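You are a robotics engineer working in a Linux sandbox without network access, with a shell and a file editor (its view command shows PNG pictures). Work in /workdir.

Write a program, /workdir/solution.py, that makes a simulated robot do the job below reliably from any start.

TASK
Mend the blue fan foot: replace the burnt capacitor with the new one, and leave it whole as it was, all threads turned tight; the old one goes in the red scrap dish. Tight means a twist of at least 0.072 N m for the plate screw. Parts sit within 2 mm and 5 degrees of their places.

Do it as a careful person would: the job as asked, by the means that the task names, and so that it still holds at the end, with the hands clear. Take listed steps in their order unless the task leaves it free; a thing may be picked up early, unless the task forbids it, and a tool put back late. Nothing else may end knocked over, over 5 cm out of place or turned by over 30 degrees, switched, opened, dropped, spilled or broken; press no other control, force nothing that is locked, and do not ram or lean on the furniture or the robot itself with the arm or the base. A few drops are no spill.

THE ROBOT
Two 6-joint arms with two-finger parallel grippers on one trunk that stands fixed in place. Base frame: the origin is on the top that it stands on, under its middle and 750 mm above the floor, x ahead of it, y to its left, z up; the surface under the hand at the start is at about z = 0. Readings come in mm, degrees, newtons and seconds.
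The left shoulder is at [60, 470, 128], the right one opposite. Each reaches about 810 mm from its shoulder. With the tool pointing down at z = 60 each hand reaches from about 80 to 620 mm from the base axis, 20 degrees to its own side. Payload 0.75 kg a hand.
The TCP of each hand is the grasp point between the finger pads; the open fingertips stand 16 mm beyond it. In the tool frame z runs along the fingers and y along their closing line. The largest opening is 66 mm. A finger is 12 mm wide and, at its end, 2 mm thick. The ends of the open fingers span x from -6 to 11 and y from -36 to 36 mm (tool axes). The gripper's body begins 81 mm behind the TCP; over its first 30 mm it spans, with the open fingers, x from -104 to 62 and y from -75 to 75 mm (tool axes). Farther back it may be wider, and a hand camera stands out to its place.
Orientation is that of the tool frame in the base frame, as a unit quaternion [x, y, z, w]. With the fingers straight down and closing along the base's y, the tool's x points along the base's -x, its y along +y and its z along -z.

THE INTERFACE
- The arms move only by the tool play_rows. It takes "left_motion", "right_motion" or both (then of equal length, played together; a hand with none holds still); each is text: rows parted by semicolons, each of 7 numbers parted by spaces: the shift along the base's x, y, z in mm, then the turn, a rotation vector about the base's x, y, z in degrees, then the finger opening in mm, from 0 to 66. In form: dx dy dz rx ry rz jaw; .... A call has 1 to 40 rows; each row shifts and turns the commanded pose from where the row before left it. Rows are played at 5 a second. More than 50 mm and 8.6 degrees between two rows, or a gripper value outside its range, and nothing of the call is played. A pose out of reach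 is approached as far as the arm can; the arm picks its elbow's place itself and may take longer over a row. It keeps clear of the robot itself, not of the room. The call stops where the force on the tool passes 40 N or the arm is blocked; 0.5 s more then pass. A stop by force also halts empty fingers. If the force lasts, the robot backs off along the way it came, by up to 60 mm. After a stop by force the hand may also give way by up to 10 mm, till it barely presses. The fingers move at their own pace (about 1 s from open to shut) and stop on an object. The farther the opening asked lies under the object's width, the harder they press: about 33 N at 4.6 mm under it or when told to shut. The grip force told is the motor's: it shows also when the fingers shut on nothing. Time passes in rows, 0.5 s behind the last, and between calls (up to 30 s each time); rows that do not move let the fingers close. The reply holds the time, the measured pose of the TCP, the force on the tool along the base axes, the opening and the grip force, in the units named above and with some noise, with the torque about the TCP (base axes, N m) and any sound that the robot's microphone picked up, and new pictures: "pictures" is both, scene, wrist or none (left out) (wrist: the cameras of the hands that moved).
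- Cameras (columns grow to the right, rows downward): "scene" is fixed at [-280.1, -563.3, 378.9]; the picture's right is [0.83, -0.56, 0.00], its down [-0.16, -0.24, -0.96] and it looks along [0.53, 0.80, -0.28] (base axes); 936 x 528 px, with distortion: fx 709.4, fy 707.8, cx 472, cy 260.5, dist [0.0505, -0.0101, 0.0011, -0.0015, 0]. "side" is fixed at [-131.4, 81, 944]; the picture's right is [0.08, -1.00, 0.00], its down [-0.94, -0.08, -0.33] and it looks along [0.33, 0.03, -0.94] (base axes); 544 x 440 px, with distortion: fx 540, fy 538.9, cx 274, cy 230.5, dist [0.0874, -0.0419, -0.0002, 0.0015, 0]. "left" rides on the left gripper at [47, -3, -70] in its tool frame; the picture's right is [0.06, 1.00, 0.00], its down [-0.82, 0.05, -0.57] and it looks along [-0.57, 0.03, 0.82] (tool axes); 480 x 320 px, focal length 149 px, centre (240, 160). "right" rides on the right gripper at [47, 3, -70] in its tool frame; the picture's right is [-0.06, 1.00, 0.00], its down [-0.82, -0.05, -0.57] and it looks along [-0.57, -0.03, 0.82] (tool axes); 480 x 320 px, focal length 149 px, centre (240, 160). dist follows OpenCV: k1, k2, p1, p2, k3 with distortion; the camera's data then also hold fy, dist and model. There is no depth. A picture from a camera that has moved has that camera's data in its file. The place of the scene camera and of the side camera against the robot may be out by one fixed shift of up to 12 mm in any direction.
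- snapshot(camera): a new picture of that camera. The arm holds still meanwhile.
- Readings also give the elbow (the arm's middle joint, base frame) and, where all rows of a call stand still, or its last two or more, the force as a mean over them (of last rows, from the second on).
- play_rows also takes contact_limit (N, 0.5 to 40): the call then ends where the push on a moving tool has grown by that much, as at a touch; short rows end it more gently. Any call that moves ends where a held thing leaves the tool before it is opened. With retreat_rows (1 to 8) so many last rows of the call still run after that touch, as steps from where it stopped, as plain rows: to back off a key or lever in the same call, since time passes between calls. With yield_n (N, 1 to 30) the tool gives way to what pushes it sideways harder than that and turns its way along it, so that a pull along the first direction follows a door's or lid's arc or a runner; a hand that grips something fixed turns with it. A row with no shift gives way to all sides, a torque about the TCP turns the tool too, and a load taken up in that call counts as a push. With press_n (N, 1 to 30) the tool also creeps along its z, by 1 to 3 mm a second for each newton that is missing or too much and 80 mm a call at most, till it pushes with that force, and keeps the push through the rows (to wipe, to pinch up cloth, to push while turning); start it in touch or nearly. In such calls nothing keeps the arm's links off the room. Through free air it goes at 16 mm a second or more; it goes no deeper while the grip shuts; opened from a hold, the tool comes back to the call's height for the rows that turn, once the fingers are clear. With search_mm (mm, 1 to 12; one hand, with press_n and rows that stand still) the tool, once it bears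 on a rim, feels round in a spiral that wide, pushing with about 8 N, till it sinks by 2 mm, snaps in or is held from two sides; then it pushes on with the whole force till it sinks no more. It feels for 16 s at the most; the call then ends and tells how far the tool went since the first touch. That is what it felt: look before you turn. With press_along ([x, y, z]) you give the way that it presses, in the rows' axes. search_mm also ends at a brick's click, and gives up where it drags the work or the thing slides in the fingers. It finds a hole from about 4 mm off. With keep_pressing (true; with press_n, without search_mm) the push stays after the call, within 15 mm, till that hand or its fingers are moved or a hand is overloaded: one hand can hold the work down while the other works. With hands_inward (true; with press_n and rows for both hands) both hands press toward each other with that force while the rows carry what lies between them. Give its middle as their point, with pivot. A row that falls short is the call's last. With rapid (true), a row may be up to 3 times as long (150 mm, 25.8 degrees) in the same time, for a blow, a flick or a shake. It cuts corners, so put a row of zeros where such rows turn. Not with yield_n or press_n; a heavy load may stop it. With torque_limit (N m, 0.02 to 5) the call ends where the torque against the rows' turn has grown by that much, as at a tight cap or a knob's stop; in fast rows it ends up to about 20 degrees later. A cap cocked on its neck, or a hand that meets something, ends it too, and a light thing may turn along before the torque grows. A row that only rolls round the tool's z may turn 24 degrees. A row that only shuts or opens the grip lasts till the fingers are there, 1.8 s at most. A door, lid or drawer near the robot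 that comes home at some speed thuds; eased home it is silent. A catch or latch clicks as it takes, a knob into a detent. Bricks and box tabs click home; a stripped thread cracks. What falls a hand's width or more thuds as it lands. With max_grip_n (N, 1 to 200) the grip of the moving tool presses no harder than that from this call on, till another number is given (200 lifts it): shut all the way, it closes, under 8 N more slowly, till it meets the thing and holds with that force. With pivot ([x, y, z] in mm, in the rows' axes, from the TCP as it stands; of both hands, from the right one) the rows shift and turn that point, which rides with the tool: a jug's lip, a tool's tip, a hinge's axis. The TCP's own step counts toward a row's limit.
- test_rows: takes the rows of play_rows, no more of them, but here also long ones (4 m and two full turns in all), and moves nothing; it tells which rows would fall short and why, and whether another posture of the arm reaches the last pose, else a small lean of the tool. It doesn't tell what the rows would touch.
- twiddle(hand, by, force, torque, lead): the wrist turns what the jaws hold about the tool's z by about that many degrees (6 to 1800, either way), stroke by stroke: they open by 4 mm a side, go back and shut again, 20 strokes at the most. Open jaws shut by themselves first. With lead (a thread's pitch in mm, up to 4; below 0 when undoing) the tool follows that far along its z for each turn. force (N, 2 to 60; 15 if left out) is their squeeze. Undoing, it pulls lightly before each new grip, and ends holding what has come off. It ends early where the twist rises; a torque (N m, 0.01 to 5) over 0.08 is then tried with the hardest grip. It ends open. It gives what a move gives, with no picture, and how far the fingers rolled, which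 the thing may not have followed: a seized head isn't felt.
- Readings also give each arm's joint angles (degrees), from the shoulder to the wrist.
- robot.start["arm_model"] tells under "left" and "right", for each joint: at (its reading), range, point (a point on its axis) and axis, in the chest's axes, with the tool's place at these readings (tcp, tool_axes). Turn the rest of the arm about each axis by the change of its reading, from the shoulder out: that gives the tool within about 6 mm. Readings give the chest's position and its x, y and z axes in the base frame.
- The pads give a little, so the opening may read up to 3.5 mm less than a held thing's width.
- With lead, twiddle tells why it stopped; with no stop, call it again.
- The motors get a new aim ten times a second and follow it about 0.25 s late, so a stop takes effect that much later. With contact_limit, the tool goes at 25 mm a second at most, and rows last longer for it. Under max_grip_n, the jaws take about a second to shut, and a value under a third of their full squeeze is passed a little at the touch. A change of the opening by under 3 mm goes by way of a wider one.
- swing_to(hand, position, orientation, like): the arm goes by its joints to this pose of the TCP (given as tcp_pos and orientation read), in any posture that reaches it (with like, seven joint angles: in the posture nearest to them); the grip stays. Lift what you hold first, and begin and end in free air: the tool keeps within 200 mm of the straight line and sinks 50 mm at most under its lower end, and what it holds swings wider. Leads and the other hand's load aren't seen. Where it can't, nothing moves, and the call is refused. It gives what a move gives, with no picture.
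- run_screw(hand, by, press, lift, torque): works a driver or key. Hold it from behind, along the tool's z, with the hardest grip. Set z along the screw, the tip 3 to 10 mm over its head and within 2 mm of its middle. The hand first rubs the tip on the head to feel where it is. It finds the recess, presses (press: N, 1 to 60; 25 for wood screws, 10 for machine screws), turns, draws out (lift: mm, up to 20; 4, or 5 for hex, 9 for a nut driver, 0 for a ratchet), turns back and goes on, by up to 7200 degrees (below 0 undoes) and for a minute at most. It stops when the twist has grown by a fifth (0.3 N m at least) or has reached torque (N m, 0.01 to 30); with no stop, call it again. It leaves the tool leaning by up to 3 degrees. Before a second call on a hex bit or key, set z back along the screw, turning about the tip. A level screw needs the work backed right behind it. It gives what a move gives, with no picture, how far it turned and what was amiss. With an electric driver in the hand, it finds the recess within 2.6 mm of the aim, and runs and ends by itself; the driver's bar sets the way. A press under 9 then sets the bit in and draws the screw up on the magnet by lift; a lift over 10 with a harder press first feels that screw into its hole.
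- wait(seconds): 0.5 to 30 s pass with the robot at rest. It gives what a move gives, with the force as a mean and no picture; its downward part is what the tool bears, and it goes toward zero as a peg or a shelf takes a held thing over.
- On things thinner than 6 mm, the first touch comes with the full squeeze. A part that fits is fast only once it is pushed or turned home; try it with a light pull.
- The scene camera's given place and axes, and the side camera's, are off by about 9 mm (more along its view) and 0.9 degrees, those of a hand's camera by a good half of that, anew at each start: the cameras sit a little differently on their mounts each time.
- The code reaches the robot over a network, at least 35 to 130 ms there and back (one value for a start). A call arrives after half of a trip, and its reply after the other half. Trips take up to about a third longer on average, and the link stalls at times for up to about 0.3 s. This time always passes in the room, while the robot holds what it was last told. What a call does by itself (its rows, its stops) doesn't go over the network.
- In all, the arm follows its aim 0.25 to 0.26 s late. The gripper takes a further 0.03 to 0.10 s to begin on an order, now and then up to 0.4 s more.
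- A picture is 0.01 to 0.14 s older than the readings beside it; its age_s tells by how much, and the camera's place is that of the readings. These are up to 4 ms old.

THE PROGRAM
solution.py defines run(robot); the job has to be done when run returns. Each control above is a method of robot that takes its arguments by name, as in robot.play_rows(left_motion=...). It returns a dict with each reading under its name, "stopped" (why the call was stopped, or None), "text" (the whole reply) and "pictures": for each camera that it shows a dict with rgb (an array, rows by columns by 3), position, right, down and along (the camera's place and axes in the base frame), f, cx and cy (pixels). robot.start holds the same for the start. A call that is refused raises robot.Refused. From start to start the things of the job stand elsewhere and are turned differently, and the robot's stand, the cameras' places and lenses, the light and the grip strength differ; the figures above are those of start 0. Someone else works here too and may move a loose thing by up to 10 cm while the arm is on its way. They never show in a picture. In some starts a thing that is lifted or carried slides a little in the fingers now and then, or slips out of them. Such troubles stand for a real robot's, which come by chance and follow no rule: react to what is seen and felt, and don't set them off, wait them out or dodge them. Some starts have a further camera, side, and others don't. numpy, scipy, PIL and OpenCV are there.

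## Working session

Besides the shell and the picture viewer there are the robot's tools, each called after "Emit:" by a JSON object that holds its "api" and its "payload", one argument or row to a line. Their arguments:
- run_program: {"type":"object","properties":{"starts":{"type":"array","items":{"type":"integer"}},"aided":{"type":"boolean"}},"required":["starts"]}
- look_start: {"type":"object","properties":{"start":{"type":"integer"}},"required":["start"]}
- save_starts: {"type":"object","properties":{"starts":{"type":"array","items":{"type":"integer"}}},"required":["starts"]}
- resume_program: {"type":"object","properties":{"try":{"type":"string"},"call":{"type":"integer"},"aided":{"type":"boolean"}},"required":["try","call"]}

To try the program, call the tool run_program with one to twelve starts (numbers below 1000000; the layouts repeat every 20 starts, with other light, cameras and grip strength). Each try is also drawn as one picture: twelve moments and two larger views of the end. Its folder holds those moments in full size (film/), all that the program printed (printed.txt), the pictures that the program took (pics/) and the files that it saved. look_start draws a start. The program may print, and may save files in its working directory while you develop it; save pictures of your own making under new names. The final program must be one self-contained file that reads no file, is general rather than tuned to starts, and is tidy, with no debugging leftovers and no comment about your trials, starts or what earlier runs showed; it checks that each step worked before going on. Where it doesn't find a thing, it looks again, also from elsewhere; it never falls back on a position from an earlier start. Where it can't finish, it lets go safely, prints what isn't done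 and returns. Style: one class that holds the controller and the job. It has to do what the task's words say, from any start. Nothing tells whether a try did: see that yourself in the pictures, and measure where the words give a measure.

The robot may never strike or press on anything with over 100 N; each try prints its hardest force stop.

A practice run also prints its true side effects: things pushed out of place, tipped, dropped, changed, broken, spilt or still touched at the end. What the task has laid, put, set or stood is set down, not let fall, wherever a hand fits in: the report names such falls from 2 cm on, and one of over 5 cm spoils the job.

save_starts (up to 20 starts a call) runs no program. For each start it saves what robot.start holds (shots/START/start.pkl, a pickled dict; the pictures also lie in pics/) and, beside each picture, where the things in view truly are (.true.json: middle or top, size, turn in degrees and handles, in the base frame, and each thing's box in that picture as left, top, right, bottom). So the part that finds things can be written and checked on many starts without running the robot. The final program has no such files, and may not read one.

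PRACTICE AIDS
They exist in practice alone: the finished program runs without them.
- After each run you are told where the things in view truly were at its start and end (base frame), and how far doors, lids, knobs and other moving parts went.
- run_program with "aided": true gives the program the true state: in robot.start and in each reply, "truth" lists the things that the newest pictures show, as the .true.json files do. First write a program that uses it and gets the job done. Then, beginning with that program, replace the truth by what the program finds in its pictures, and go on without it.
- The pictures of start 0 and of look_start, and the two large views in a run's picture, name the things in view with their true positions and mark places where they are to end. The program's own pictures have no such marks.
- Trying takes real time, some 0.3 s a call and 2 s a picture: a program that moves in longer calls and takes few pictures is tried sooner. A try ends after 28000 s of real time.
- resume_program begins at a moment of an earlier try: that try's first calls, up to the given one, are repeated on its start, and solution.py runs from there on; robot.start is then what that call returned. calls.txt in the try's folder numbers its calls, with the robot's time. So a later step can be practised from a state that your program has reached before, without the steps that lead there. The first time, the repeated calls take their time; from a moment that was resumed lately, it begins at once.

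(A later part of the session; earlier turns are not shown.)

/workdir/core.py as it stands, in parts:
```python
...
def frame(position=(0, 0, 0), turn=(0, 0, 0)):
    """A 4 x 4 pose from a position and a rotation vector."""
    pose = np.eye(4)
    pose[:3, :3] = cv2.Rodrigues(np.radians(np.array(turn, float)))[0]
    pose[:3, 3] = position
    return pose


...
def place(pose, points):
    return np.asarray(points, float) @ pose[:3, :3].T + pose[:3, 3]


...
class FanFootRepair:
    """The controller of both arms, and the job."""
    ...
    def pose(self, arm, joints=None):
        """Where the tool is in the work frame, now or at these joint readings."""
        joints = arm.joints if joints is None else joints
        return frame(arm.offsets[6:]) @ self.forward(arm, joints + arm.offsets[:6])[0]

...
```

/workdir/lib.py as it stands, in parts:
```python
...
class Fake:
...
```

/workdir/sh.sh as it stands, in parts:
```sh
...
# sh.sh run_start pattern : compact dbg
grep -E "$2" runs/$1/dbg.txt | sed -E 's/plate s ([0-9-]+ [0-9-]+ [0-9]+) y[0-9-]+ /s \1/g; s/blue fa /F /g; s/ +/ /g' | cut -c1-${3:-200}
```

Emit:
{"api": "run_program", "payload": {
  "starts": [384,385,386,387,388,389,390,391,394,396,399,403],
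  "aided": true
}}

```text
start 384: the program ran to its end; ended at 1670 s after 853 calls; force stops 0; side effects: none; picture: runs/044_start384/film.png
truly, at the start (base frame, mm): bottom plate middle [185.0, 30.0, 55.0], turned -90.0 degrees; new capacitor middle [141.0, -118.0, 21.0], turned -107.0 degrees; plate screw middle [130.0, 85.0, 47.0], turned -90.0 degrees; plate screw middle [240.0, 85.0, 47.0], turned -90.0 degrees; plate screw middle [130.0, -25.0, 47.0], turned -90.0 degrees; plate screw middle [240.0, -25.0, 47.0], turned -90.0 degrees; red scrap dish top [255.0, 215.0, 12.0], turned -90.0 degrees; cross screwdriver middle [257.0, -175.0, 112.0], turned 176.0 degrees; fan foot leaflet middle [440.0, 93.0, 133.0], turned -94.0 degrees; blue fan foot middle [185.0, 30.0, 30.0], turned -90.0 degrees; repair tray middle [185.0, 30.0, 42.0], turned -90.0 degrees; red scrap dish middle [255.0, 215.0, 17.0], turned -90.0 degrees
truly, at the end (base frame, mm): bottom plate middle [187.0, 32.0, 54.0], turned -91.0 degrees; new capacitor middle [188.0, 32.0, 32.0], turned -92.0 degrees; plate screw middle [134.0, 89.0, 47.0], turned -119.0 degrees; plate screw middle [244.0, 86.0, 47.0], turned -159.0 degrees; plate screw middle [132.0, -21.0, 47.0], turned -64.0 degrees; plate screw middle [242.0, -24.0, 47.0], turned -169.0 degrees; burnt capacitor middle [259.0, 220.0, 25.0], turned -90.0 degrees; red scrap dish top [260.0, 219.0, 12.0], turned -91.0 degrees; cross screwdriver middle [254.0, -173.0, 112.0], turned -167.0 degrees; red scrap dish middle [260.0, 219.0, 17.0], turned -91.0 degrees; blue work shorts middle [390.0, -455.0, 29.0], its own corners (two of the hem, then the upper outer ends) [[356.0, -501.0, 2.0], [452.0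, -490.0, 1.0], [458.0, -496.0, 35.0], [391.0, -542.0, 1.0]], the middle of its top edge [479.0, -444.0, 55.0], 24% lying open; blue fan foot middle [188.0, 32.0, 30.0], turned -91.0 degrees; fan foot leaflet middle [440.0, 93.0, 133.0], turned -94.0 degrees; repair tray middle [187.0, 32.0, 42.0], turned -91.0 degrees
Trouble with taking the plate off: a screw still held the plate.
The fan foot is mended.

start 385: the program ran to its end; ended at 1682 s after 926 calls; force stops 0; side effects: none; picture: runs/044_start385/film.png
truly, at the start (base frame, mm): bottom plate middle [185.0, 30.0, 55.0], turned -90.0 degrees; new capacitor middle [320.0, -15.0, 13.0], turned -86.0 degrees; plate screw middle [130.0, 85.0, 47.0], turned -90.0 degrees; plate screw middle [240.0, 85.0, 47.0], turned -90.0 degrees; plate screw middle [130.0, -25.0, 47.0], turned -90.0 degrees; plate screw middle [240.0, -25.0, 47.0], turned -90.0 degrees; red scrap dish top [255.0, 215.0, 12.0], turned -90.0 degrees; cross screwdriver middle [257.0, -175.0, 112.0], turned 176.0 degrees; blue fan foot middle [185.0, 30.0, 30.0], turned -90.0 degrees; repair tray middle [185.0, 30.0, 42.0], turned -90.0 degrees; fan foot leaflet middle [459.0, 144.0, 133.0], turned -86.0 degrees; red scrap dish middle [255.0, 215.0, 17.0], turned -90.0 degrees
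truly, at the end (base frame, mm): bottom plate middle [186.0, 33.0, 55.0], turned -90.0 degrees; new capacitor middle [186.0, 32.0, 32.0], turned -90.0 degrees; plate screw middle [146.0, 95.0, 54.0], turned 18.0 degrees; plate screw middle [231.0, 92.0, 54.0], turned 28.0 degrees; plate screw middle [130.0, -23.0, 52.0], turned 134.0 degrees; plate screw middle [240.0, -23.0, 52.0], turned -101.0 degrees; burnt capacitor middle [253.0, 214.0, 25.0], turned -91.0 degrees; red scrap dish top [255.0, 218.0, 12.0], turned -90.0 degrees; cross screwdriver middle [256.0, -172.0, 112.0], turned -165.0 degrees; red scrap dish middle [255.0, 218.0, 17.0], turned -90.0 degrees; blue work shorts middle [391.0, -455.0, 29.0], its own corners (two of the hem, then the upper outer ends) [[356.0, -501.0, 2.0], [453.0, -490.0, 1.0], [458.0, -496.0, 35.0], [391.0, -542.0, 1.0]], the middle of its top edge [479.0, -444.0, 55.0], 24% lying open; fan foot leaflet middle [459.0, 144.0, 133.0], turned -86.0 degrees; blue fan foot middle [186.0, 32.0, 30.0], turned -90.0 degrees; repair tray middle [185.0, 31.0, 42.0], turned -90.0 degrees
Trouble with taking the plate off: a screw's head can't be gripped.
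Trouble with running the screws in: a screw's head can't be gripped.
Trouble with running the screws in: a screw's head can't be gripped.
Trouble with running the screws in: a screw's head can't be gripped.
Trouble with running the screws in: a screw's head can't be gripped.
Trouble with running the screws in: a screw's head can't be gripped.
Not done: running the screws in, tightening the screws, putting the screwdriver back

start 386: the program ran to its end; ended at 2262 s after 1434 calls; force stops 0; side effects: none; picture: runs/044_start386/film.png
truly, at the start (base frame, mm): bottom plate middle [185.0, 30.0, 55.0], turned -90.0 degrees; new capacitor middle [337.0, 8.0, 13.0], turned 95.0 degrees; plate screw middle [130.0, 85.0, 47.0], turned -90.0 degrees; plate screw middle [240.0, 85.0, 47.0], turned -90.0 degrees; plate screw middle [130.0, -25.0, 47.0], turned -90.0 degrees; plate screw middle [240.0, -25.0, 47.0], turned -90.0 degrees; red scrap dish top [218.0, 185.0, 12.0], turned 9.0 degrees; cross screwdriver middle [257.0, -175.0, 112.0], turned 176.0 degrees; blue fan foot middle [185.0, 30.0, 30.0], turned -90.0 degrees; fan foot leaflet middle [470.0, 69.0, 133.0], turned -90.0 degrees; repair tray middle [185.0, 30.0, 42.0], turned -90.0 degrees; red scrap dish middle [218.0, 185.0, 17.0], turned 9.0 degrees
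truly, at the end (base frame, mm): bottom plate middle [186.0, 37.0, 54.0], turned -91.0 degrees; new capacitor middle [186.0, 37.0, 32.0], turned 89.0 degrees; plate screw middle [132.0, 92.0, 47.0], turned -103.0 degrees; plate screw middle [242.0, 91.0, 47.0], turned -125.0 degrees; plate screw middle [131.0, -18.0, 47.0], turned -140.0 degrees; plate screw middle [241.0, -19.0, 47.0], turned -178.0 degrees; burnt capacitor middle [219.0, 190.0, 25.0], turned -90.0 degrees; red scrap dish top [220.0, 193.0, 12.0], turned 9.0 degrees; cross screwdriver middle [254.0, -168.0, 112.0], turned -176.0 degrees; red scrap dish middle [220.0, 193.0, 17.0], turned 9.0 degrees; blue work shorts middle [390.0, -455.0, 29.0], its own corners (two of the hem, then the upper outer ends) [[356.0, -501.0, 2.0], [452.0, -490.0, 1.0], [458.0, -496.0, 35.0], [391.0, -542.0, 1.0]], the middle of its top edge [479.0, -444.0, 55.0], 24% lying open; blue fan foot middle [186.0, 37.0, 30.0], turned -91.0 degrees; repair tray middle [186.0, 36.0, 42.0], turned -91.0 degrees; fan foot leaflet middle [470.0, 69.0, 133.0], turned -90.0 degrees
Trouble with taking the plate off: a screw still held the plate.
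Trouble with tightening the screws: a screw doesn't get tight.
The fan foot is mended.

start 387: the program ran to its end; ended at 1649 s after 789 calls; force stops 0; side effects: none; picture: runs/044_start387/film.png
truly, at the start (base frame, mm): bottom plate middle [185.0, 80.0, 55.0], turned -90.0 degrees; new capacitor middle [248.0, -62.0, 21.0], turned -102.0 degrees; plate screw middle [130.0, 135.0, 47.0], turned -90.0 degrees; plate screw middle [240.0, 135.0, 47.0], turned -90.0 degrees; plate screw middle [130.0, 25.0, 47.0], turned -90.0 degrees; plate screw middle [240.0, 25.0, 47.0], turned -90.0 degrees; red scrap dish top [255.0, 265.0, 12.0], turned -90.0 degrees; blue work shorts middle [390.0, -405.0, 29.0], its own corners (two of the hem, then the upper outer ends) [[356.0, -451.0, 2.0], [452.0, -440.0, 1.0], [458.0, -446.0, 35.0], [391.0, -492.0, 1.0]], the middle of its top edge [479.0, -394.0, 55.0], 24% lying open; fan foot leaflet middle [444.0, 173.0, 133.0], turned -91.0 degrees; red scrap dish middle [255.0, 265.0, 17.0], turned -90.0 degrees; cross screwdriver middle [257.0, -125.0, 112.0], turned 176.0 degrees
truly, at the end (base frame, mm): bottom plate middle [184.0, 77.0, 54.0], turned -90.0 degrees; new capacitor middle [184.0, 78.0, 32.0], turned -90.0 degrees; plate screw middle [130.0, 133.0, 47.0], turned 122.0 degrees; plate screw middle [240.0, 132.0, 47.0], turned -119.0 degrees; plate screw middle [129.0, 23.0, 47.0], turned -123.0 degrees; plate screw middle [239.0, 22.0, 47.0], turned -133.0 degrees; burnt capacitor middle [260.0, 262.0, 25.0], turned -91.0 degrees; red scrap dish top [257.0, 265.0, 12.0], turned -91.0 degrees; cross screwdriver middle [254.0, -127.0, 112.0], turned -166.0 degrees; red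 scrap dish middle [257.0, 265.0, 17.0], turned -91.0 degrees; blue work shorts middle [390.0, -405.0, 29.0], its own corners (two of the hem, then the upper outer ends) [[356.0, -451.0, 2.0], [452.0, -440.0, 1.0], [458.0, -446.0, 35.0], [391.0, -492.0, 1.0]], the middle of its top edge [479.0, -394.0, 55.0], 24% lying open; fan foot leaflet middle [444.0, 173.0, 133.0], turned -91.0 degrees; blue fan foot middle [184.0, 78.0, 30.0], turned -90.0 degrees; repair tray middle [185.0, 77.0, 42.0], turned -90.0 degrees
Trouble with taking the plate off: a screw still held the plate.
The fan foot is mended.

start 388: the program ran to its end; ended at 1438 s after 707 calls; force stops 0; side effects: none; picture: runs/044_start388/film.png
truly, at the start (base frame, mm): bottom plate middle [185.0, 80.0, 55.0], turned -90.0 degrees; new capacitor middle [183.0, -119.0, 21.0], turned 70.0 degrees; red scrap dish top [217.0, 218.0, 12.0], turned 5.0 degrees; blue work shorts middle [390.0, -405.0, 29.0], its own corners (two of the hem, then the upper outer ends) [[356.0, -451.0, 2.0], [452.0, -440.0, 1.0], [458.0, -446.0, 35.0], [391.0, -492.0, 1.0]], the middle of its top edge [479.0, -394.0, 55.0], 24% lying open; cross screwdriver middle [257.0, -125.0, 112.0], turned 176.0 degrees; fan foot leaflet middle [473.0, 156.0, 133.0], turned -78.0 degrees; red scrap dish middle [217.0, 218.0, 17.0], turned 5.0 degrees
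truly, at the end (base frame, mm): bottom plate middle [182.0, 80.0, 54.0], turned -89.0 degrees; new capacitor middle [183.0, 80.0, 32.0], turned 91.0 degrees; plate screw middle [127.0, 134.0, 47.0], turned -154.0 degrees; plate screw middle [237.0, 136.0, 47.0], turned -169.0 degrees; plate screw middle [129.0, 24.0, 47.0], turned -178.0 degrees; plate screw middle [239.0, 26.0, 47.0], turned 176.0 degrees; burnt capacitor middle [214.0, 216.0, 25.0], turned -90.0 degrees; red scrap dish top [214.0, 221.0, 12.0], turned 6.0 degrees; cross screwdriver middle [257.0, -123.0, 112.0], turned -167.0 degrees; red scrap dish middle [214.0, 221.0, 17.0], turned 6.0 degrees; blue work shorts middle [390.0, -405.0, 29.0], its own corners (two of the hem, then the upper outer ends) [[356.0, -451.0, 2.0], [452.0, -440.0, 1.0], [458.0, -446.0, 35.0], [391.0, -492.0, 1.0]], the middle of its top edge [479.0, -394.0, 55.0], 24% lying open; blue fan foot middle [183.0, 80.0, 30.0], turned -89.0 degrees; fan foot leaflet middle [473.0, 156.0, 133.0], turned -78.0 degrees; repair tray middle [183.0, 80.0, 42.0], turned -89.0 degrees
The fan foot is mended.

start 389: the program ran to its end; ended at 1375 s after 672 calls; force stops 0; side effects: none; picture: runs/044_start389/film.png
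truly, at the start (base frame, mm): bottom plate middle [185.0, 30.0, 55.0], turned -90.0 degrees; new capacitor middle [138.0, -158.0, 21.0], turned -127.0 degrees; plate screw middle [130.0, 85.0, 47.0], turned -90.0 degrees; plate screw middle [240.0, 85.0, 47.0], turned -90.0 degrees; plate screw middle [130.0, -25.0, 47.0], turned -90.0 degrees; plate screw middle [240.0, -25.0, 47.0], turned -90.0 degrees; red scrap dish top [255.0, 215.0, 12.0], turned -90.0 degrees; cross screwdriver middle [257.0, -175.0, 112.0], turned 176.0 degrees; fan foot leaflet middle [452.0, 54.0, 133.0], turned -81.0 degrees; repair tray middle [185.0, 30.0, 42.0], turned -90.0 degrees; blue fan foot middle [185.0, 30.0, 30.0], turned -90.0 degrees; red scrap dish middle [255.0, 215.0, 17.0], turned -90.0 degrees; blue work shorts middle [391.0, -455.0, 29.0], its own corners (two of the hem, then the upper outer ends) [[356.0, -501.0, 2.0], [453.0, -490.0, 1.0], [458.0, -496.0, 35.0], [391.0, -542.0, 1.0]], the middle of its top edge [479.0, -444.0, 55.0], 24% lying open
truly, at the end (base frame, mm): bottom plate middle [186.0, 29.0, 54.0], turned -89.0 degrees; new capacitor middle [185.0, 30.0, 32.0], turned -89.0 degrees; plate screw middle [129.0, 84.0, 47.0], turned -147.0 degrees; plate screw middle [239.0, 86.0, 47.0], turned 139.0 degrees; plate screw middle [131.0, -26.0, 47.0], turned 43.0 degrees; plate screw middle [241.0, -24.0, 47.0], turned 173.0 degrees; burnt capacitor middle [257.0, 220.0, 25.0], turned -89.0 degrees; red scrap dish top [253.0, 219.0, 12.0], turned -89.0 degrees; cross screwdriver middle [261.0, -173.0, 112.0], turned -167.0 degrees; red scrap dish middle [253.0, 219.0, 17.0], turned -89.0 degrees; blue work shorts middle [391.0, -455.0, 29.0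], its own corners (two of the hem, then the upper outer ends) [[356.0, -501.0, 2.0], [453.0, -490.0, 1.0], [458.0, -496.0, 35.0], [391.0, -542.0, 1.0]], the middle of its top edge [479.0, -444.0, 55.0], 24% lying open; blue fan foot middle [185.0, 30.0, 30.0], turned -89.0 degrees; repair tray middle [185.0, 29.0, 42.0], turned -89.0 degrees; fan foot leaflet middle [452.0, 54.0, 133.0], turned -81.0 degrees
The fan foot is mended.

start 390: the program ran to its end; ended at 1691 s after 943 calls; force stops 4, the hardest at 49 N; side effects: none; picture: runs/044_start390/film.png
truly, at the start (base frame, mm): bottom plate middle [185.0, 30.0, 55.0], turned -90.0 degrees; new capacitor middle [174.0, -180.0, 21.0], turned 84.0 degrees; plate screw middle [130.0, 85.0, 47.0], turned -90.0 degrees; plate screw middle [240.0, 85.0, 47.0], turned -90.0 degrees; plate screw middle [130.0, -25.0, 47.0], turned -90.0 degrees; plate screw middle [240.0, -25.0, 47.0], turned -90.0 degrees; red scrap dish top [228.0, 177.0, 12.0], turned 156.0 degrees; cross screwdriver middle [257.0, -175.0, 112.0], turned 176.0 degrees; fan foot leaflet middle [447.0, 140.0, 133.0], turned -96.0 degrees; blue fan foot middle [185.0, 30.0, 30.0], turned -90.0 degrees; repair tray middle [185.0, 30.0, 42.0], turned -90.0 degrees; red scrap dish middle [228.0, 177.0, 17.0], turned 156.0 degrees
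truly, at the end (base frame, mm): bottom plate middle [187.0, 27.0, 54.0], turned -90.0 degrees; new capacitor middle [187.0, 28.0, 32.0], turned 90.0 degrees; plate screw middle [133.0, 84.0, 47.0], turned -37.0 degrees; plate screw middle [243.0, 83.0, 47.0], turned -161.0 degrees; plate screw middle [132.0, -26.0, 47.0], turned -155.0 degrees; plate screw middle [242.0, -27.0, 47.0], turned 153.0 degrees; burnt capacitor middle [228.0, 172.0, 25.0], turned -91.0 degrees; red scrap dish top [231.0, 177.0, 12.0], turned 156.0 degrees; cross screwdriver middle [247.0, -182.0, 99.0], turned -172.0 degrees; red scrap dish middle [231.0, 177.0, 17.0], turned 156.0 degrees; blue work shorts middle [391.0, -455.0, 29.0], its own corners (two of the hem, then the upper outer ends) [[356.0, -501.0, 2.0], [453.0, -490.0, 1.0], [458.0, -496.0, 35.0], [391.0, -542.0, 1.0]], the middle of its top edge [479.0, -444.0, 55.0], 24% lying open; fan foot leaflet middle [447.0, 140.0, 133.0], turned -96.0 degrees; blue fan foot middle [187.0, 28.0, 30.0], turned -90.0 degrees; repair tray middle [187.0, 28.0, 42.0], turned -90.0 degrees
Trouble with putting the screwdriver back: stopped in row 9 (right hand): the force on the tool passed its limit at 43 N (the readings are from after the stop); the commanded pose is now the measured one.
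Trouble with putting the screwdriver back: stopped in row 7 (right hand): the force on the tool passed its limit at 49 N (the readings are from after the stop); the commanded pose is now the measured one.
Trouble with putting the screwdriver back: stopped in row 7 (right hand): the force on the tool passed its limit at 48 N (the readings are from after the stop); the commanded pose is now the measured one.
Trouble with putting the screwdriver back: stopped in row 7 (right hand): the force on the tool passed its limit at 49 N (the readings are from after the stop); the commanded pose is now the measured one.
Trouble with putting the screwdriver back: the screwdriver isn't found.
Not done: putting the screwdriver back

start 391: the program ran to its end; ended at 1415 s after 700 calls; force stops 0; side effects: none; picture: runs/044_start391/film.png
truly, at the start (base frame, mm): bottom plate middle [185.0, 30.0, 55.0], turned -90.0 degrees; new capacitor middle [329.0, 78.0, 13.0], turned 18.0 degrees; plate screw middle [130.0, 85.0, 47.0], turned -90.0 degrees; plate screw middle [240.0, 85.0, 47.0], turned -90.0 degrees; plate screw middle [130.0, -25.0, 47.0], turned -90.0 degrees; plate screw middle [240.0, -25.0, 47.0], turned -90.0 degrees; red scrap dish top [151.0, 176.0, 12.0], turned 24.0 degrees; cross screwdriver middle [257.0, -175.0, 112.0], turned 176.0 degrees; fan foot leaflet middle [472.0, 23.0, 133.0], turned -93.0 degrees; repair tray middle [185.0, 30.0, 42.0], turned -90.0 degrees; blue fan foot middle [185.0, 30.0, 30.0], turned -90.0 degrees; red scrap dish middle [151.0, 176.0, 17.0], turned 24.0 degrees
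truly, at the end (base frame, mm): bottom plate middle [189.0, 29.0, 54.0], turned -89.0 degrees; new capacitor middle [190.0, 30.0, 32.0], turned 91.0 degrees; plate screw middle [134.0, 84.0, 47.0], turned -110.0 degrees; plate screw middle [244.0, 86.0, 47.0], turned -158.0 degrees; plate screw middle [136.0, -26.0, 47.0], turned -63.0 degrees; plate screw middle [246.0, -24.0, 47.0], turned 139.0 degrees; burnt capacitor middle [151.0, 173.0, 25.0], turned -87.0 degrees; red scrap dish top [154.0, 177.0, 12.0], turned 25.0 degrees; cross screwdriver middle [266.0, -173.0, 112.0], turned -162.0 degrees; red scrap dish middle [154.0, 177.0, 17.0], turned 25.0 degrees; blue work shorts middle [390.0, -455.0, 29.0], its own corners (two of the hem, then the upper outer ends) [[356.0, -501.0, 2.0], [452.0, -490.0, 1.0], [458.0, -496.0, 35.0], [391.0, -542.0, 1.0]], the middle of its top edge [479.0, -444.0, 55.0], 24% lying open; blue fan foot middle [190.0, 30.0, 30.0], turned -89.0 degrees; repair tray middle [191.0, 29.0, 42.0], turned -89.0 degrees
The fan foot is mended.

start 394: the program ran to its end; ended at 1431 s after 691 calls; force stops 0; side effects: none; picture: runs/044_start394/film.png
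truly, at the start (base frame, mm): bottom plate middle [185.0, 80.0, 55.0], turned -90.0 degrees; new capacitor middle [334.0, 88.0, 13.0], turned -44.0 degrees; plate screw middle [130.0, 135.0, 47.0], turned -90.0 degrees; plate screw middle [240.0, 135.0, 47.0], turned -90.0 degrees; plate screw middle [130.0, 25.0, 47.0], turned -90.0 degrees; plate screw middle [240.0, 25.0, 47.0], turned -90.0 degrees; red scrap dish top [255.0, 265.0, 12.0], turned -90.0 degrees; blue work shorts middle [390.0, -405.0, 29.0], its own corners (two of the hem, then the upper outer ends) [[356.0, -451.0, 2.0], [452.0, -440.0, 1.0], [458.0, -446.0, 35.0], [391.0, -492.0, 1.0]], the middle of its top edge [479.0, -394.0, 55.0], 24% lying open; red scrap dish middle [255.0, 265.0, 17.0], turned -90.0 degrees; cross screwdriver middle [257.0, -125.0, 112.0], turned 176.0 degrees; fan foot leaflet middle [477.0, 118.0, 133.0], turned -90.0 degrees
truly, at the end (base frame, mm): bottom plate middle [182.0, 82.0, 54.0], turned -90.0 degrees; new capacitor middle [182.0, 82.0, 32.0], turned 90.0 degrees; plate screw middle [127.0, 137.0, 47.0], turned -158.0 degrees; plate screw middle [237.0, 137.0, 47.0], turned -157.0 degrees; plate screw middle [127.0, 27.0, 47.0], turned 143.0 degrees; plate screw middle [237.0, 27.0, 47.0], turned 143.0 degrees; burnt capacitor middle [255.0, 263.0, 25.0], turned -91.0 degrees; red scrap dish top [254.0, 268.0, 12.0], turned -91.0 degrees; cross screwdriver middle [252.0, -122.0, 112.0], turned -176.0 degrees; red scrap dish middle [254.0, 268.0, 17.0], turned -91.0 degrees; blue work shorts middle [390.0, -405.0, 29.0], its own corners (two of the hem, then the upper outer ends) [[356.0, -451.0, 2.0], [452.0, -440.0, 1.0], [458.0, -446.0, 35.0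], [391.0, -492.0, 1.0]], the middle of its top edge [479.0, -394.0, 55.0], 24% lying open; blue fan foot middle [182.0, 82.0, 30.0], turned -90.0 degrees; repair tray middle [182.0, 81.0, 42.0], turned -90.0 degrees; fan foot leaflet middle [477.0, 118.0, 133.0], turned -90.0 degrees
The fan foot is mended.

start 396: the program ran to its end; ended at 1480 s after 736 calls; force stops 0; side effects: none; picture: runs/044_start396/film.png
truly, at the start (base frame, mm): bottom plate middle [185.0, 30.0, 55.0], turned -90.0 degrees; new capacitor middle [326.0, -61.0, 13.0], turned 153.0 degrees; plate screw middle [130.0, 85.0, 47.0], turned -90.0 degrees; plate screw middle [240.0, 85.0, 47.0], turned -90.0 degrees; plate screw middle [130.0, -25.0, 47.0], turned -90.0 degrees; plate screw middle [240.0, -25.0, 47.0], turned -90.0 degrees; red scrap dish top [144.0, 170.0, 12.0], turned -178.0 degrees; cross screwdriver middle [257.0, -175.0, 112.0], turned 176.0 degrees; fan foot leaflet middle [469.0, 47.0, 133.0], turned -92.0 degrees; blue fan foot middle [185.0, 30.0, 30.0], turned -90.0 degrees; repair tray middle [185.0, 30.0, 42.0], turned -90.0 degrees; red scrap dish middle [144.0, 170.0, 17.0], turned -178.0 degrees
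truly, at the end (base frame, mm): bottom plate middle [186.0, 28.0, 54.0], turned -90.0 degrees; new capacitor middle [186.0, 28.0, 32.0], turned 90.0 degrees; plate screw middle [132.0, 84.0, 47.0], turned -156.0 degrees; plate screw middle [242.0, 83.0, 47.0], turned -156.0 degrees; plate screw middle [131.0, -26.0, 47.0], turned 179.0 degrees; plate screw middle [241.0, -27.0, 47.0], turned -151.0 degrees; burnt capacitor middle [145.0, 168.0, 25.0], turned -90.0 degrees; red scrap dish top [146.0, 170.0, 12.0], turned -179.0 degrees; cross screwdriver middle [256.0, -176.0, 112.0], turned -166.0 degrees; red scrap dish middle [146.0, 170.0, 17.0], turned -179.0 degrees; blue work shorts middle [390.0, -455.0, 29.0], its own corners (two of the hem, then the upper outer ends) [[356.0, -501.0, 2.0], [452.0, -490.0, 1.0], [458.0, -496.0, 35.0], [391.0, -542.0, 1.0]], the middle of its top edge [479.0, -444.0, 55.0], 24% lying open; blue fan foot middle [186.0, 28.0, 30.0], turned -90.0 degrees; repair tray middle [186.0, 28.0, 42.0], turned -90.0 degrees; fan foot leaflet middle [469.0, 47.0, 133.0], turned -92.0 degrees
The fan foot is mended.

start 399: the program ran to its end; ended at 1436 s after 690 calls; force stops 0; side effects: none; picture: runs/044_start399/film.png
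truly, at the start (base frame, mm): bottom plate middle [185.0, 30.0, 55.0], turned -90.0 degrees; new capacitor middle [200.0, 139.0, 21.0], turned -20.0 degrees; plate screw middle [130.0, 85.0, 47.0], turned -90.0 degrees; plate screw middle [240.0, 85.0, 47.0], turned -90.0 degrees; plate screw middle [130.0, -25.0, 47.0], turned -90.0 degrees; plate screw middle [240.0, -25.0, 47.0], turned -90.0 degrees; red scrap dish top [255.0, 215.0, 12.0], turned -90.0 degrees; blue work shorts middle [390.0, -455.0, 29.0], its own corners (two of the hem, then the upper outer ends) [[356.0, -501.0, 2.0], [452.0, -490.0, 1.0], [458.0, -496.0, 35.0], [391.0, -542.0, 1.0]], the middle of its top edge [479.0, -444.0, 55.0], 24% lying open; red scrap dish middle [255.0, 215.0, 17.0], turned -90.0 degrees; cross screwdriver middle [257.0, -175.0, 112.0], turned 176.0 degrees; fan foot leaflet middle [471.0, -4.0, 133.0], turned -102.0 degrees; blue fan foot middle [185.0, 30.0, 30.0], turned -90.0 degrees; repair tray middle [185.0, 30.0, 42.0], turned -90.0 degrees
truly, at the end (base frame, mm): bottom plate middle [182.0, 29.0, 54.0], turned -91.0 degrees; new capacitor middle [182.0, 30.0, 32.0], turned -91.0 degrees; plate screw middle [128.0, 86.0, 47.0], turned -150.0 degrees; plate screw middle [238.0, 83.0, 47.0], turned -160.0 degrees; plate screw middle [126.0, -24.0, 47.0], turned -170.0 degrees; plate screw middle [236.0, -27.0, 47.0], turned 25.0 degrees; burnt capacitor middle [251.0, 212.0, 25.0], turned -91.0 degrees; red scrap dish top [256.0, 216.0, 12.0], turned -91.0 degrees; cross screwdriver middle [247.0, -176.0, 112.0], turned -169.0 degrees; red scrap dish middle [256.0, 216.0, 17.0], turned -91.0 degrees; blue work shorts middle [390.0, -455.0, 29.0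], its own corners (two of the hem, then the upper outer ends) [[356.0, -501.0, 2.0], [452.0, -490.0, 1.0], [458.0, -496.0, 35.0], [391.0, -542.0, 1.0]], the middle of its top edge [479.0, -444.0, 55.0], 24% lying open; blue fan foot middle [182.0, 30.0, 30.0], turned -91.0 degrees; repair tray middle [181.0, 29.0, 42.0], turned -91.0 degrees
The fan foot is mended.

start 403: the program ran to its end; ended at 1850 s after 1146 calls; force stops 0; side effects: none; picture: runs/044_start403/film.png
truly, at the start (base frame, mm): bottom plate middle [185.0, 30.0, 55.0], turned -90.0 degrees; new capacitor middle [340.0, -65.0, 13.0], turned 160.0 degrees; plate screw middle [130.0, 85.0, 47.0], turned -90.0 degrees; plate screw middle [240.0, 85.0, 47.0], turned -90.0 degrees; plate screw middle [130.0, -25.0, 47.0], turned -90.0 degrees; plate screw middle [240.0, -25.0, 47.0], turned -90.0 degrees; red scrap dish top [137.0, 180.0, 12.0], turned 98.0 degrees; cross screwdriver middle [255.0, -175.0, 112.0], turned 173.0 degrees; blue fan foot middle [185.0, 30.0, 30.0], turned -90.0 degrees; repair tray middle [185.0, 30.0, 42.0], turned -90.0 degrees; fan foot leaflet middle [466.0, 115.0, 133.0], turned -90.0 degrees; red scrap dish middle [137.0, 180.0, 17.0], turned 98.0 degrees
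truly, at the end (base frame, mm): bottom plate middle [185.0, 28.0, 54.0], turned -89.0 degrees; new capacitor middle [185.0, 28.0, 32.0], turned 90.0 degrees; plate screw middle [130.0, 83.0, 47.0], turned -131.0 degrees; plate screw middle [240.0, 83.0, 47.0], turned 179.0 degrees; plate screw middle [130.0, -27.0, 47.0], turned -164.0 degrees; plate screw middle [240.0, -27.0, 47.0], turned -152.0 degrees; burnt capacitor middle [132.0, 173.0, 25.0], turned -89.0 degrees; red scrap dish top [136.0, 180.0, 12.0], turned 99.0 degrees; cross screwdriver middle [255.0, -175.0, 112.0], turned -179.0 degrees; red scrap dish middle [136.0, 180.0, 17.0], turned 99.0 degrees; blue work shorts middle [390.0, -455.0, 29.0], its own corners (two of the hem, then the upper outer ends) [[356.0, -501.0, 2.0], [452.0, -490.0, 1.0], [458.0, -496.0, 35.0], [391.0, -542.0, 1.0]], the middle of its top edge [479.0, -444.0, 55.0], 24% lying open; fan foot leaflet middle [466.0, 115.0, 133.0], turned -90.0 degrees; blue fan foot middle [185.0, 28.0, 30.0], turned -90.0 degrees; repair tray middle [184.0, 27.0, 42.0], turned -90.0 degrees
Trouble with taking the plate off: the load slipped out of the left hand.
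Trouble with tightening the screws: a screw doesn't get tight.
The fan foot is mended.
```

```bash
cd /workdir; for s in 384 386 387 388 389 390 391 394 396 399 403; do echo == $s; grep -E "^#[0-9]+ tighten" runs/044_start$s/dbg.txt | sed -E 's/ +/ /g; s/\.00//g; s/tighten //' | cut -c1-90; done | head -120
```

```text
== 384
#640 [ 55 -55] [-0.19 0.31 52] [-0.52 -0.41 51.11] True 59
#686 [-55 55] [-0.58 0.26 54.75] [-0.65 -1.04 51.70] True 99
#743 [55 55] [-0.46 0.55 53.56] [-0.91 -1.33 50.82] True 139
#784 [-55 -55] [ 0.66 0.45 52.52] [ 0.33 -0.96 51.63] True 44
== 386
#651 [ 55 -55] [ 1.46 -0.81 54.17] [-2.71 0.71 51.14] True 160
#703 [-55 55] [ 0.71 -0.83 52.51] [-2.51 0.94 51.10] False 180
#755 [-55 55] [-0.42 -0.52 53.31] [-1.65 -0.19 50.99] False 179
#809 [-55 55] [ 1.41 0.04 51.66] [-2.02 -0.11 51.74] False 180
#865 [-55 55] [-4.52 0.58 49.53] [-3.71 -3.99 49.21] False 179
#921 [-55 55] [ 0.71 2.29 49.14] [-2.07 -2.17 48.75] False 180
#977 [-55 55] [-0.26 -1.36 48.71] [-3.10 -4.88 48.77] False 179
#1029 [-55 55] [ 1.79 -0.49 48.90] [-2.66 -3.59 47.78] True 79
#1085 [55 55] [-0.61 -0.91 51.38] [-3.57 0.58 48.14] False 178
#1140 [55 55] [ 0.40 0.29 51.03] [-6.96 4.12 46.70] False 178
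#1200 [55 55] [ 1.86 0.43 50.52] [-2.35 -2.30 47.61] False 179
#1257 [55 55] [-1.03 0.45 50.37] [-7.38 0.13 46.47] False 178
#1311 [55 55] [ 0.43 1.32 49.09] [-0.95 -3.48 47.35] True 98
#1359 [-55 -55] [-0.52 -0.81 50.47] [-1.44 -2.45 47.34] True 113
== 387
#607 [ 55 -55] [-0.23 0.07 51.65] [ 0.01 -0.05 50.74] True 24
#660 [-55 55] [ 0.53 0.28 51.33] [-0.58 -0.59 49.90] True 130
#685 [55 55] [ 0.34 -0.25 50.09] [-0.09 -0.28 50.08] True 10
#714 [-55 -55] [ 0.30 0.62 50.88] [ 0.78 0.50 49.98] True 15
== 388
#498 [ 55 -55] [ 0.08 0.41 51.68] [-0.97 -0.37 50.53] True 75
#554 [-55 55] [ 0.75 -1.08 51.20] [-1.77 -0.18 49.49] True 135
#592 [55 55] [ 0.60 -0.71 50.86] [-0.68 -1.51 49.69] True 59
#630 [-55 -55] [ 0.79 0.16 50.84] [ 0.21 0.15 50.03] True 70
== 389
#494 [ 55 -55] [-0.40 0.08 51.71] [ 0.45 0.08 51.24] True 79
#546 [-55 55] [-0.35 0.36 53.22] [-0.39 -0.96 52.33] True 130
#578 [55 55] [-0.61 0.50 51.32] [-0.02 0.33 51.21] True 24
#609 [-55 -55] [-0.15 0.36 52.85] [-0.13 -0.03 51.88] True 30
== 390
#526 [ 55 -55] [ 0.07 -0.21 52.04] [-0.62 -1.66 50.89] True 100
#552 [-55 55] [ 0.38 -0.22 52.23] [ 0.30 -0.75 51.30] True 19
#606 [55 55] [-0.43 -0.72 49.26] [-1.06 -0.77 49.13] False 179
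#650 [55 55] [-0.62 -0.30 49.16] [ 0.40 -0.62 48.24] True 59
#708 [-55 -55] [-0.12 0.09 47.59] [-1.58 1.38 45.81] False 179
#767 [-55 -55] [-1.17 0.53 47.44] [-2.10 -0 45.11] True 149
== 391
#508 [ 55 -55] [ 0.30 -0.38 52.07] [-0.17 -0.60 51.58] True 25
#554 [-55 55] [-0.61 -0.20 53.78] [ 0.27 -0.36 52.70] True 94
#590 [55 55] [-1.58 -0.49 51.17] [-1.78 -0.74 50.02] True 54
#626 [-55 -55] [-0.28 -1.20 52.47] [-1.62 -0.25 50.89] True 49
== 394
#484 [ 55 -55] [ 0.18 0.21 51.82] [ 0.37 -0.22 50.72] True 19
#516 [-55 55] [ 0.13 0.90 51.27] [ 0.92 0.23 50.48] True 49
#572 [55 55] [ 0.06 0.43 51.54] [-2.37 -0.55 50.30] True 140
#617 [-55 -55] [-2.27 -0.42 53.40] [-1.13 -2.21 50.53] True 109
== 396
#525 [ 55 -55] [-0.34 0.53 51.41] [-0.16 -0.44 50.45] True 44
#582 [-55 55] [-0.12 -0.02 51.20] [ 0.13 -0.40 50.12] True 140
#619 [55 55] [-0.39 0.31 50.95] [-0.24 -0.93 49.56] True 49
#662 [-55 -55] [-0.24 0.30 51.33] [-0.54 0.62 50.34] True 75
== 399
#494 [ 55 -55] [ 0.26 0.36 51.41] [ 0.29 -1.41 50.32] True 45
#529 [-55 55] [ 1.32 -0.56 50.49] [ 0.40 -1.89 49.30] True 40
#567 [55 55] [-0.07 1.31 50.60] [ 1.53 0.33 49.61] True 50
#618 [-55 -55] [ 0.32 -0.42 50.29] [-2.07 -3.32 49.24] True 59
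== 403
#513 [ 55 -55] [ 1.38 0.40 49.27] [ 0.07 -3.08 48.36] True 40
#557 [-55 55] [-0.09 0.09 50.77] [-1.68 -1.48 48.45] True 109
#613 [55 55] [-0.12 0.96 49.40] [-2.94 -0.22 47.30] False 179
#681 [55 55] [ 0.27 -0.14 48.71] [-2.99 -1.16 46.91] True 155
#739 [-55 -55] [-0.99 -1.22 45.65] [-6.95 1.98 45.40] False 179
#797 [-55 -55] [-0.95 -1.78 45.40] [-7.87 0.32 45.25] False 179
#855 [-55 -55] [ 0.91 -1.53 45.19] [-3.68 0.56 44.85] False 179
#913 [-55 -55] [-1.18 -0.84 45.32] [-7.41 -0.28 45.09] False 179
#970 [-55 -55] [ 0.11 1.54 49.24] [-7.14 -0.14 45.01] False 179
#1028 [-55 -55] [-0.07 -1.78 45.13] [-8.54 -1.92 44.83] False 179
#1068 [-55 -55] [-1.32 1.21 47.05] [-0.48 1.17 45.77] True 39
```

```bash
cd /workdir; grep -v look runs/044_start390/dbg.txt | tail -32 | sed -E 's/plate s [^|]*\|//g; s/ +/ /g' | cut -c1-200; grep -h rim runs/044_*/dbg.txt | cut -c1-100
```

```text
#552 tighten [-55.00 55.00] [ 0.38 -0.22 52.23] [ 0.30 -0.75 51.30] True 19
#556 DONE 15 tighten 1254.0 bottom 186 -48 55 y-90 t0 | new cap 186 -47 32 y90 t0 | burnt c 225 103 25 y-90 t0 | blue fa 186 -47 30 y-90 t0 | red scr 228 105 17 y157 t0
#606 tighten [55.00 55.00] [-0.43 -0.72 49.26] [-1.06 -0.77 49.13] False 179
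#650 tighten [55.00 55.00] [-0.62 -0.30 49.16] [ 0.40 -0.62 48.24] True 59
#654 DONE 16 tighten 1352.4 bottom 186 -48 55 y-90 t0 | new cap 186 -47 32 y90 t0 | burnt c 226 103 25 y-90 t0 | blue fa 186 -47 30 y-90 t0 | red scr 228 105 17 y157 t0
#708 tighten [-55.00 -55.00] [-0.12 0.09 47.59] [-1.58 1.38 45.81] False 179
#767 tighten [-55.00 -55.00] [-1.17 0.53 47.44] [-2.10 -0.00 45.11] True 149
#771 DONE 17 tighten 1467.7 bottom 187 -49 54 y-89 t0 | new cap 187 -48 32 y90 t0 | burnt c 226 103 25 y-90 t0 | blue fa 187 -48 30 y-89 t0 | red scr 228 105 17 y157 t0
[ 75.65 -205.24 83.00] 0.5993627905845642 [ 4.75 -4.14 138.01]
 ! 792 play_rows ['stopped in row 9 (right hand): the force on the tool passed its limit at 43 N (the readings are from after the stop); the commanded pose is now the measured one']
#792 FAIL 18 require:44 < play:425 < <genexpr>:453 < follow:453 < move:464 < move:1437 < carry:468 < return_driver:1269 < empty_hand:1328 < put_driver_back:1334 RuntimeError: stopped in row 9 (right h
 bottom 187 -49 54 y-89 t0 | new cap 187 -48 32 y90 t0 | burnt c 226 103 25 y-90 t0 | cross s 268 -237 185 y-160 t86 | blue fa 187 -48 30 y-89 t0
[ 75.15 -205.74 83.00] 0.6342199444770813 [ -4.82 -2.25 138.01]
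 ! 820 play_rows ['stopped in row 7 (right hand): the force on the tool passed its limit at 49 N (the readings are from after the stop); the commanded pose is now the measured one']
#820 FAIL 18 require:44 < play:425 < <genexpr>:453 < follow:453 < move:464 < move:1437 < carry:468 < return_driver:1269 < empty_hand:1328 < put_driver_back:1334 RuntimeError: stopped in row 7 (right h
 bottom 187 -49 54 y-89 t0 | new cap 187 -48 32 y90 t0 | burnt c 226 103 25 y-90 t0 | cross s 253 -257 185 y-144 t83 | blue fa 187 -48 30 y-89 t0
[ 75.15 -204.74 83.00] 0.6341261863708496 [ 5.26 -5.30 138.01]
 ! 846 play_rows ['stopped in row 7 (right hand): the force on the tool passed its limit at 48 N (the readings are from after the stop); the commanded pose is now the measured one']
#846 FAIL 18 require:44 < play:425 < <genexpr>:453 < follow:453 < move:464 < move:1437 < carry:468 < return_driver:1269 < empty_hand:1328 < put_driver_back:1334 RuntimeError: stopped in row 7 (right h
 bottom 187 -48 54 y-89 t0 | new cap 187 -48 32 y90 t0 | burnt c 226 103 25 y-90 t0 | cross s 256 -247 185 y-144 t83 | blue fa 187 -48 30 y-89 t0
[ 75.65 -204.74 83.00] 0.6182461977005005 [ 6.55 -4.94 138.01]
 ! 872 play_rows ['stopped in row 7 (right hand): the force on the tool passed its limit at 49 N (the readings are from after the stop); the commanded pose is now the measured one']
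#872 FAIL 18 require:44 < play:425 < <genexpr>:453 < follow:453 < move:464 < move:1437 < carry:468 < return_driver:1269 < empty_hand:1328 < put_driver_back:1334 RuntimeError: stopped in row 7 (right h
 bottom 187 -48 54 y-89 t0 | new cap 187 -48 32 y90 t0 | burnt c 226 103 25 y-90 t0 | cross s 258 -246 185 y-142 t82 | blue fa 187 -48 30 y-89 t0
[ 75.15 -205.24 83.00] 0.5861358046531677 [ -4.66 -7.22 138.01]
#914 FAIL 18 find_driver:1228 < put_driver_back:1335 RuntimeError: the screwdriver isn't found
 bottom 188 -48 54 y-89 t0 | new cap 188 -47 32 y91 t0 | burnt c 226 103 25 y-90 t0 | cross s 254 -253 99 y-172 t3 | blue fa 188 -47 30 y-89 t0
#915 DONE 19 empty_hand 1642.1 bottom 188 -48 54 y-89 t0 | new cap 188 -47 32 y91 t0 | burnt c 226 103 25 y-90 t0 | blue fa 188 -47 30 y-89 t0 | red scr 229 105 17 y157 t0
#915 DONE 20 empty_hand 1642.1 bottom 188 -48 54 y-89 t0 | new cap 188 -47 32 y91 t0 | burnt c 226 103 25 y-90 t0 | blue fa 188 -47 30 y-89 t0 | red scr 229 105 17 y157 t0
#941 DONE 21 return_tray 1684.1 bottom 187 27 54 y-90 t0 | new cap 187 28 32 y90 t0 | burnt c 228 172 25 y-91 t0 | blue fa 187 28 30 y-90 t0 | red scr 231 177 17 y156 t0
#942 DONE 22 park 1689.2 bottom 187 27 54 y-90 t0 | new cap 187 28 32 y90 t0 | burnt c 228 172 25 y-91 t0 | red scr 231 177 17 y156 t0 | blue fa 187 28 30 y-90 t0
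#943 DONE 23 park 1691.1 bottom 187 27 54 y-90 t0 | new cap 187 28 32 y90 t0 | burnt c 228 172 25 y-91 t0 | red scr 231 177 17 y156 t0 | blue fa 187 28 30 y-90 t0
#189 rim 0.5125737 [-13.27  -0.52  57.83] [ 0.70 -5.50 -1.80] blue fa 187 -45 30 y-90 t0
#339 rim 0.53651905 [-13.34  -1.13  57.79] [ 0.80 -3.70 -2.10] blue fa 187 -46 30 y-90 t0
#189 rim 0.6072114 [-12.69  -0.66  58.67] [ 1.50 -4.90 -1.20] blue fa 185 -41 30 y-88 t0
#339 rim 0.59836835 [-13.22  -2.61  59.44] [ 0.60 -3.70 -1.70] blue fa 185 -41 30 y-89 t0
#184 rim 0.5293786 [-17.24  -0.02  56.15] [ 1.40 -4.30 -2.20] blue fa 185 -49 30 y-88 t0
#333 rim 0.5529284 [-16.78  -0.67  58.87] [ 2.80 -6.70 -1.20] blue fa 185 -43 30 y-88 t0
#206 rim 0.5426099 [-13.29  -2.06  61.50] [ 0.90 -3.60 -1.20] blue fa 185 -46 30 y-89 t0
#314 rim 0.5479837 [-14.63  -0.40  58.90] [ 2.10 -5.80 -1.70] blue fa 186 -45 30 y-89 t0
#190 rim 0.5392092 [-13.90   0.12  57.53] [ 1.60 -5.90 -1.80] blue fa 186 -45 30 y-89 t0
#189 rim 0.5343648 [-12.50   0.11  57.81] [ 1.10 -6.10 -2.40] blue fa 187 -46 30 y-89 t0
#206 rim 0.48557237 [-13.24  -1.74  57.40] [ 1.50 -5.00 -1.70] blue fa 185 -42 30 y-90 t0
#190 rim 0.4970259 [-13.72  -2.00  59.76] [ 0.30 -3.10 -2.40] blue fa 187 -45 30 y-88 t0
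#195 rim 0.52821517 [-14.28  -1.83  58.21] [ 2.60 -6.50 -1.40] blue fa 184 -42 30 y-88 t0
#190 rim 0.5289456 [-15.67  -0.91  60.43] [ 1.20 -5.70 -2.60] blue fa 187 -43 30 y-90 t0
#193 rim 0.52776057 [-11.89  -0.99  59.70] [ 1.30 -4.00 -0.90] blue fa 184 -43 30 y-89 t0
#189 rim 0.57268834 [-12.44  -1.53  59.57] [ 1.20 -3.90 -1.90] blue fa 186 -44 30 y-89 t0
```

```bash
cd /workdir; cat > tmp/dr2.py <<'E'
from lib import *
import sys,re
for run in sys.argv[1:]:
    L=pickle.load(open(f'runs/{run}/log.pkl','rb')); j=FanFootRepair(Fake(L[0])); last=None; print('==',run); k=0
    for r in L[1:]:
        if 't' not in r or 'state' not in r: continue
        st=pickle.loads(r['state']); a=st['right']
        if st.get('stage',0)<14 or a.load is None: continue
        T=[t for t in r['truth'] if 'driver' in t['name']]; F=[t for t in r['truth'] if 'blue fan' in t['name']]
        if not T or not F: continue
        W=np.linalg.inv(frame((*F[0]['centre'][:2],0),(0,0,F[0]['yaw']+90)))
        c=place(np.linalg.inv(j.pose(a))@W,T[0]['centre']); k+=1
        if last is None or abs(c[2]-last[2])>1.3 or k%60==0:
            print(r['n'],'%.0f'%r['t'],'z%.0f'%j.pose(a)[2,3],c.round(1),'t',T[0]['tilt'],a.force.round(0),'M%.2f'%a.moment[2],a.opening,r['right_gripper_force']); last=c
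    del L
E
./py tmp/dr2.py 044_start386 044_start390 044_start403 044_start388 044_start399 044_start394
```

```text
== 044_start386
599 1400 z148 [ 2.70  2.10 35.60] t 88 [-0.00  0.00  5.00] M-0.01 27.6 30.8
661 1465 z196 [ 1.80  2.60 35.10] t 87 [1.00 6.00 0.00] M-0.03 27.6 31.0
722 1526 z190 [ 1.60  2.30 35.10] t 87 [1.00 1.00 2.00] M0.01 27.2 31.5
783 1585 z189 [ 1.50  2.60 35.40] t 87 [ 0.00 -3.00 -1.00] M0.03 27.2 30.8
844 1644 z187 [ 1.00  4.00 35.30] t 86 [-3.00  2.00  2.00] M0.02 27.2 30.9
875 1678 z199 [ 3.20  3.80 33.90] t 84 [1.00 4.00 1.00] M0.00 27.2 31.9
905 1704 z187 [ 4.40  2.60 34.60] t 85 [ 2.00 -0.00  9.00] M0.10 27.2 31.2
966 1764 z187 [ 4.60  3.90 34.60] t 85 [-0.00 -4.00  5.00] M0.05 27.2 31.0
988 1789 z214 [ 4.50  4.00 32.50] t 86 [-0.00 -0.00 -0.00] M0.00 26.4 30.5
1029 1825 z185 [ 2.70  3.60 32.40] t 87 [ 0.00 -0.00  4.00] M0.19 26.4 31.4
1090 1890 z212 [ 1.70  3.60 32.50] t 86 [ 0.00 -0.00 -1.00] M0.00 26.4 30.8
1152 1952 z194 [ 3.60  3.40 31.90] t 85 [2.00 6.00 1.00] M-0.02 26.4 31.5
1213 2012 z195 [ 4.20  3.00 32.20] t 85 [2.00 6.00 1.00] M-0.06 26.4 30.9
1274 2075 z188 [ 3.50  2.40 30.90] t 85 [2.00 4.00 0.00] M0.05 26.4 31.3
1335 2133 z188 [ 3.00  3.20 31.90] t 86 [ 0.00 -0.00  4.00] M0.07 26.0 30.9
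1396 2198 z149 [ 1.70  3.40 32.20] t 87 [ 4.00 -0.00  1.00] M0.01 26.0 30.6
== 044_start390
478 1172 z148 [ 2.40  7.60 36.00] t 87 [1.00 2.00 4.00] M0.02 27.7 26.4
540 1238 z191 [ 0.90  4.00 35.80] t 87 [1.00 5.00 2.00] M0.06 27.7 26.0
557 1256 z215 [-0.60  3.90 33.50] t 87 [-4.00 -6.00 -4.00] M-0.02 26.8 26.0
601 1296 z187 [ 2.30  2.70 33.20] t 87 [-2.00 -2.00 -0.00] M0.01 26.8 25.4
655 1355 z219 [ 1.40  1.80 29.80] t 89 [-0.00  0.00 -2.00] M0.04 25.5 26.4
663 1363 z195 [ 0.70  2.80 29.40] t 89 [-0.00  2.00  0.00] M-0.03 25.5 25.5
724 1426 z190 [ 2.00  2.70 29.10] t 88 [0.00 2.00 0.00] M-0.03 25.5 25.8
785 1486 z218 [ 1.90  4.60 28.70] t 90 [ 1.00  0.00 -0.00] M0.08 25.5 26.3
792 1495 z211 [ 5.60  4.40 25.50] t 86 [-0.00 -0.00  0.00] M0.06 25.5 25.9
850 1563 z235 [ 6.40  5.40 25.40] t 82 [-2.00 -2.00 -2.00] M-0.07 25.5 26.2
== 044_start403
476 1138 z148 [ 1.90  3.40 35.50] t 88 [0.00 0.00 5.00] M-0.05 27.6 28.1
480 1148 z210 [ 1.20  2.90 33.00] t 86 [-2.00 -4.00 -2.00] M0.01 26.8 28.3
538 1206 z189 [ 1.00  3.40 32.50] t 87 [ 0.00 -3.00  5.00] M0.04 26.5 27.9
560 1225 z212 [ 1.20  3.40 31.20] t 87 [0.00 4.00 1.00] M-0.02 26.0 28.0
599 1265 z185 [ 0.80  3.70 30.70] t 87 [-2.00 -3.00 -0.00] M0.05 26.0 28.1
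660 1325 z184 [ 0.80  2.80 30.20] t 87 [ 1.00 -1.00  1.00] M0.07 25.7 28.1
721 1385 z183 [ 0.70  5.50 30.90] t 85 [-1.00 -4.00  7.00] M0.09 25.0 27.8
782 1446 z183 [ 1.60  4.30 30.90] t 85 [-1.00 -3.00  4.00] M0.04 25.0 27.4
843 1507 z183 [ 2.10  4.10 30.80] t 84 [-1.00 -2.00  7.00] M0.08 24.7 27.7
904 1568 z183 [ 2.00  4.10 30.70] t 85 [-0.00 -1.00  5.00] M0.04 24.7 27.7
965 1628 z183 [ 1.90  3.50 30.80] t 85 [-2.00 -0.00  4.00] M0.02 24.7 28.0
1026 1689 z183 [ 1.50  3.90 30.60] t 85 [-1.00 -1.00  5.00] M0.09 24.7 27.8
1090 1762 z215 [ 2.50  5.90 30.30] t 85 [1.00 2.00 1.00] M-0.03 24.4 27.5
== 044_start388
462 1151 z147 [ 2.40  2.70 35.20] t 88 [2.00 0.00 6.00] M0.01 27.2 33.1
503 1199 z211 [ 1.30  0.70 33.60] t 87 [0.00 2.00 0.00] M-0.02 27.2 32.9
524 1219 z187 [ 0.70  2.70 33.50] t 87 [-0.00 -1.00  2.00] M0.16 27.2 33.0
585 1279 z187 [ 0.90  2.40 33.80] t 87 [1.00 0.00 4.00] M0.20 27.2 33.0
635 1330 z242 [ 0.60  1.10 35.40] t 87 [ 0.00  0.00 -1.00] M-0.02 27.2 32.7
647 1343 z219 [ 0.00  1.50 35.50] t 87 [0.00 1.00 0.00] M0.00 27.2 33.0
== 044_start399
458 1153 z148 [ 3.50  3.00 35.70] t 88 [0.00 1.00 4.00] M0.03 27.3 30.0
499 1202 z211 [ 0.80  3.00 33.80] t 87 [-1.00  0.00 -2.00] M-0.07 27.3 29.9
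520 1223 z187 [ 1.00  3.00 34.20] t 88 [ 0.00 -3.00 -1.00] M0.21 27.3 29.8
582 1290 z195 [ 1.70  2.30 33.60] t 87 [-0.00  2.00 -0.00] M-0.04 27.3 30.2
625 1335 z235 [-0.90  2.40 35.70] t 88 [ 1.00 -1.00 -1.00] M0.03 27.3 30.0
643 1356 z215 [-0.30  1.90 35.00] t 89 [ 1.00 -0.00  1.00] M-0.01 27.3 29.8
== 044_start394
459 1145 z148 [ 2.30  4.10 35.60] t 88 [ 2.00 -1.00  5.00] M-0.02 27.4 33.2
521 1220 z216 [ 1.30  3.10 35.20] t 87 [-2.00 -5.00 -3.00] M-0.02 27.4 33.0
583 1284 z200 [ 0.50  1.60 34.50] t 88 [0.00 2.00 0.00] M-0.06 27.4 32.4
644 1351 z152 [-0.50  3.60 35.50] t 87 [ 1.00  1.00 -1.00] M-0.03 27.4 33.0
```

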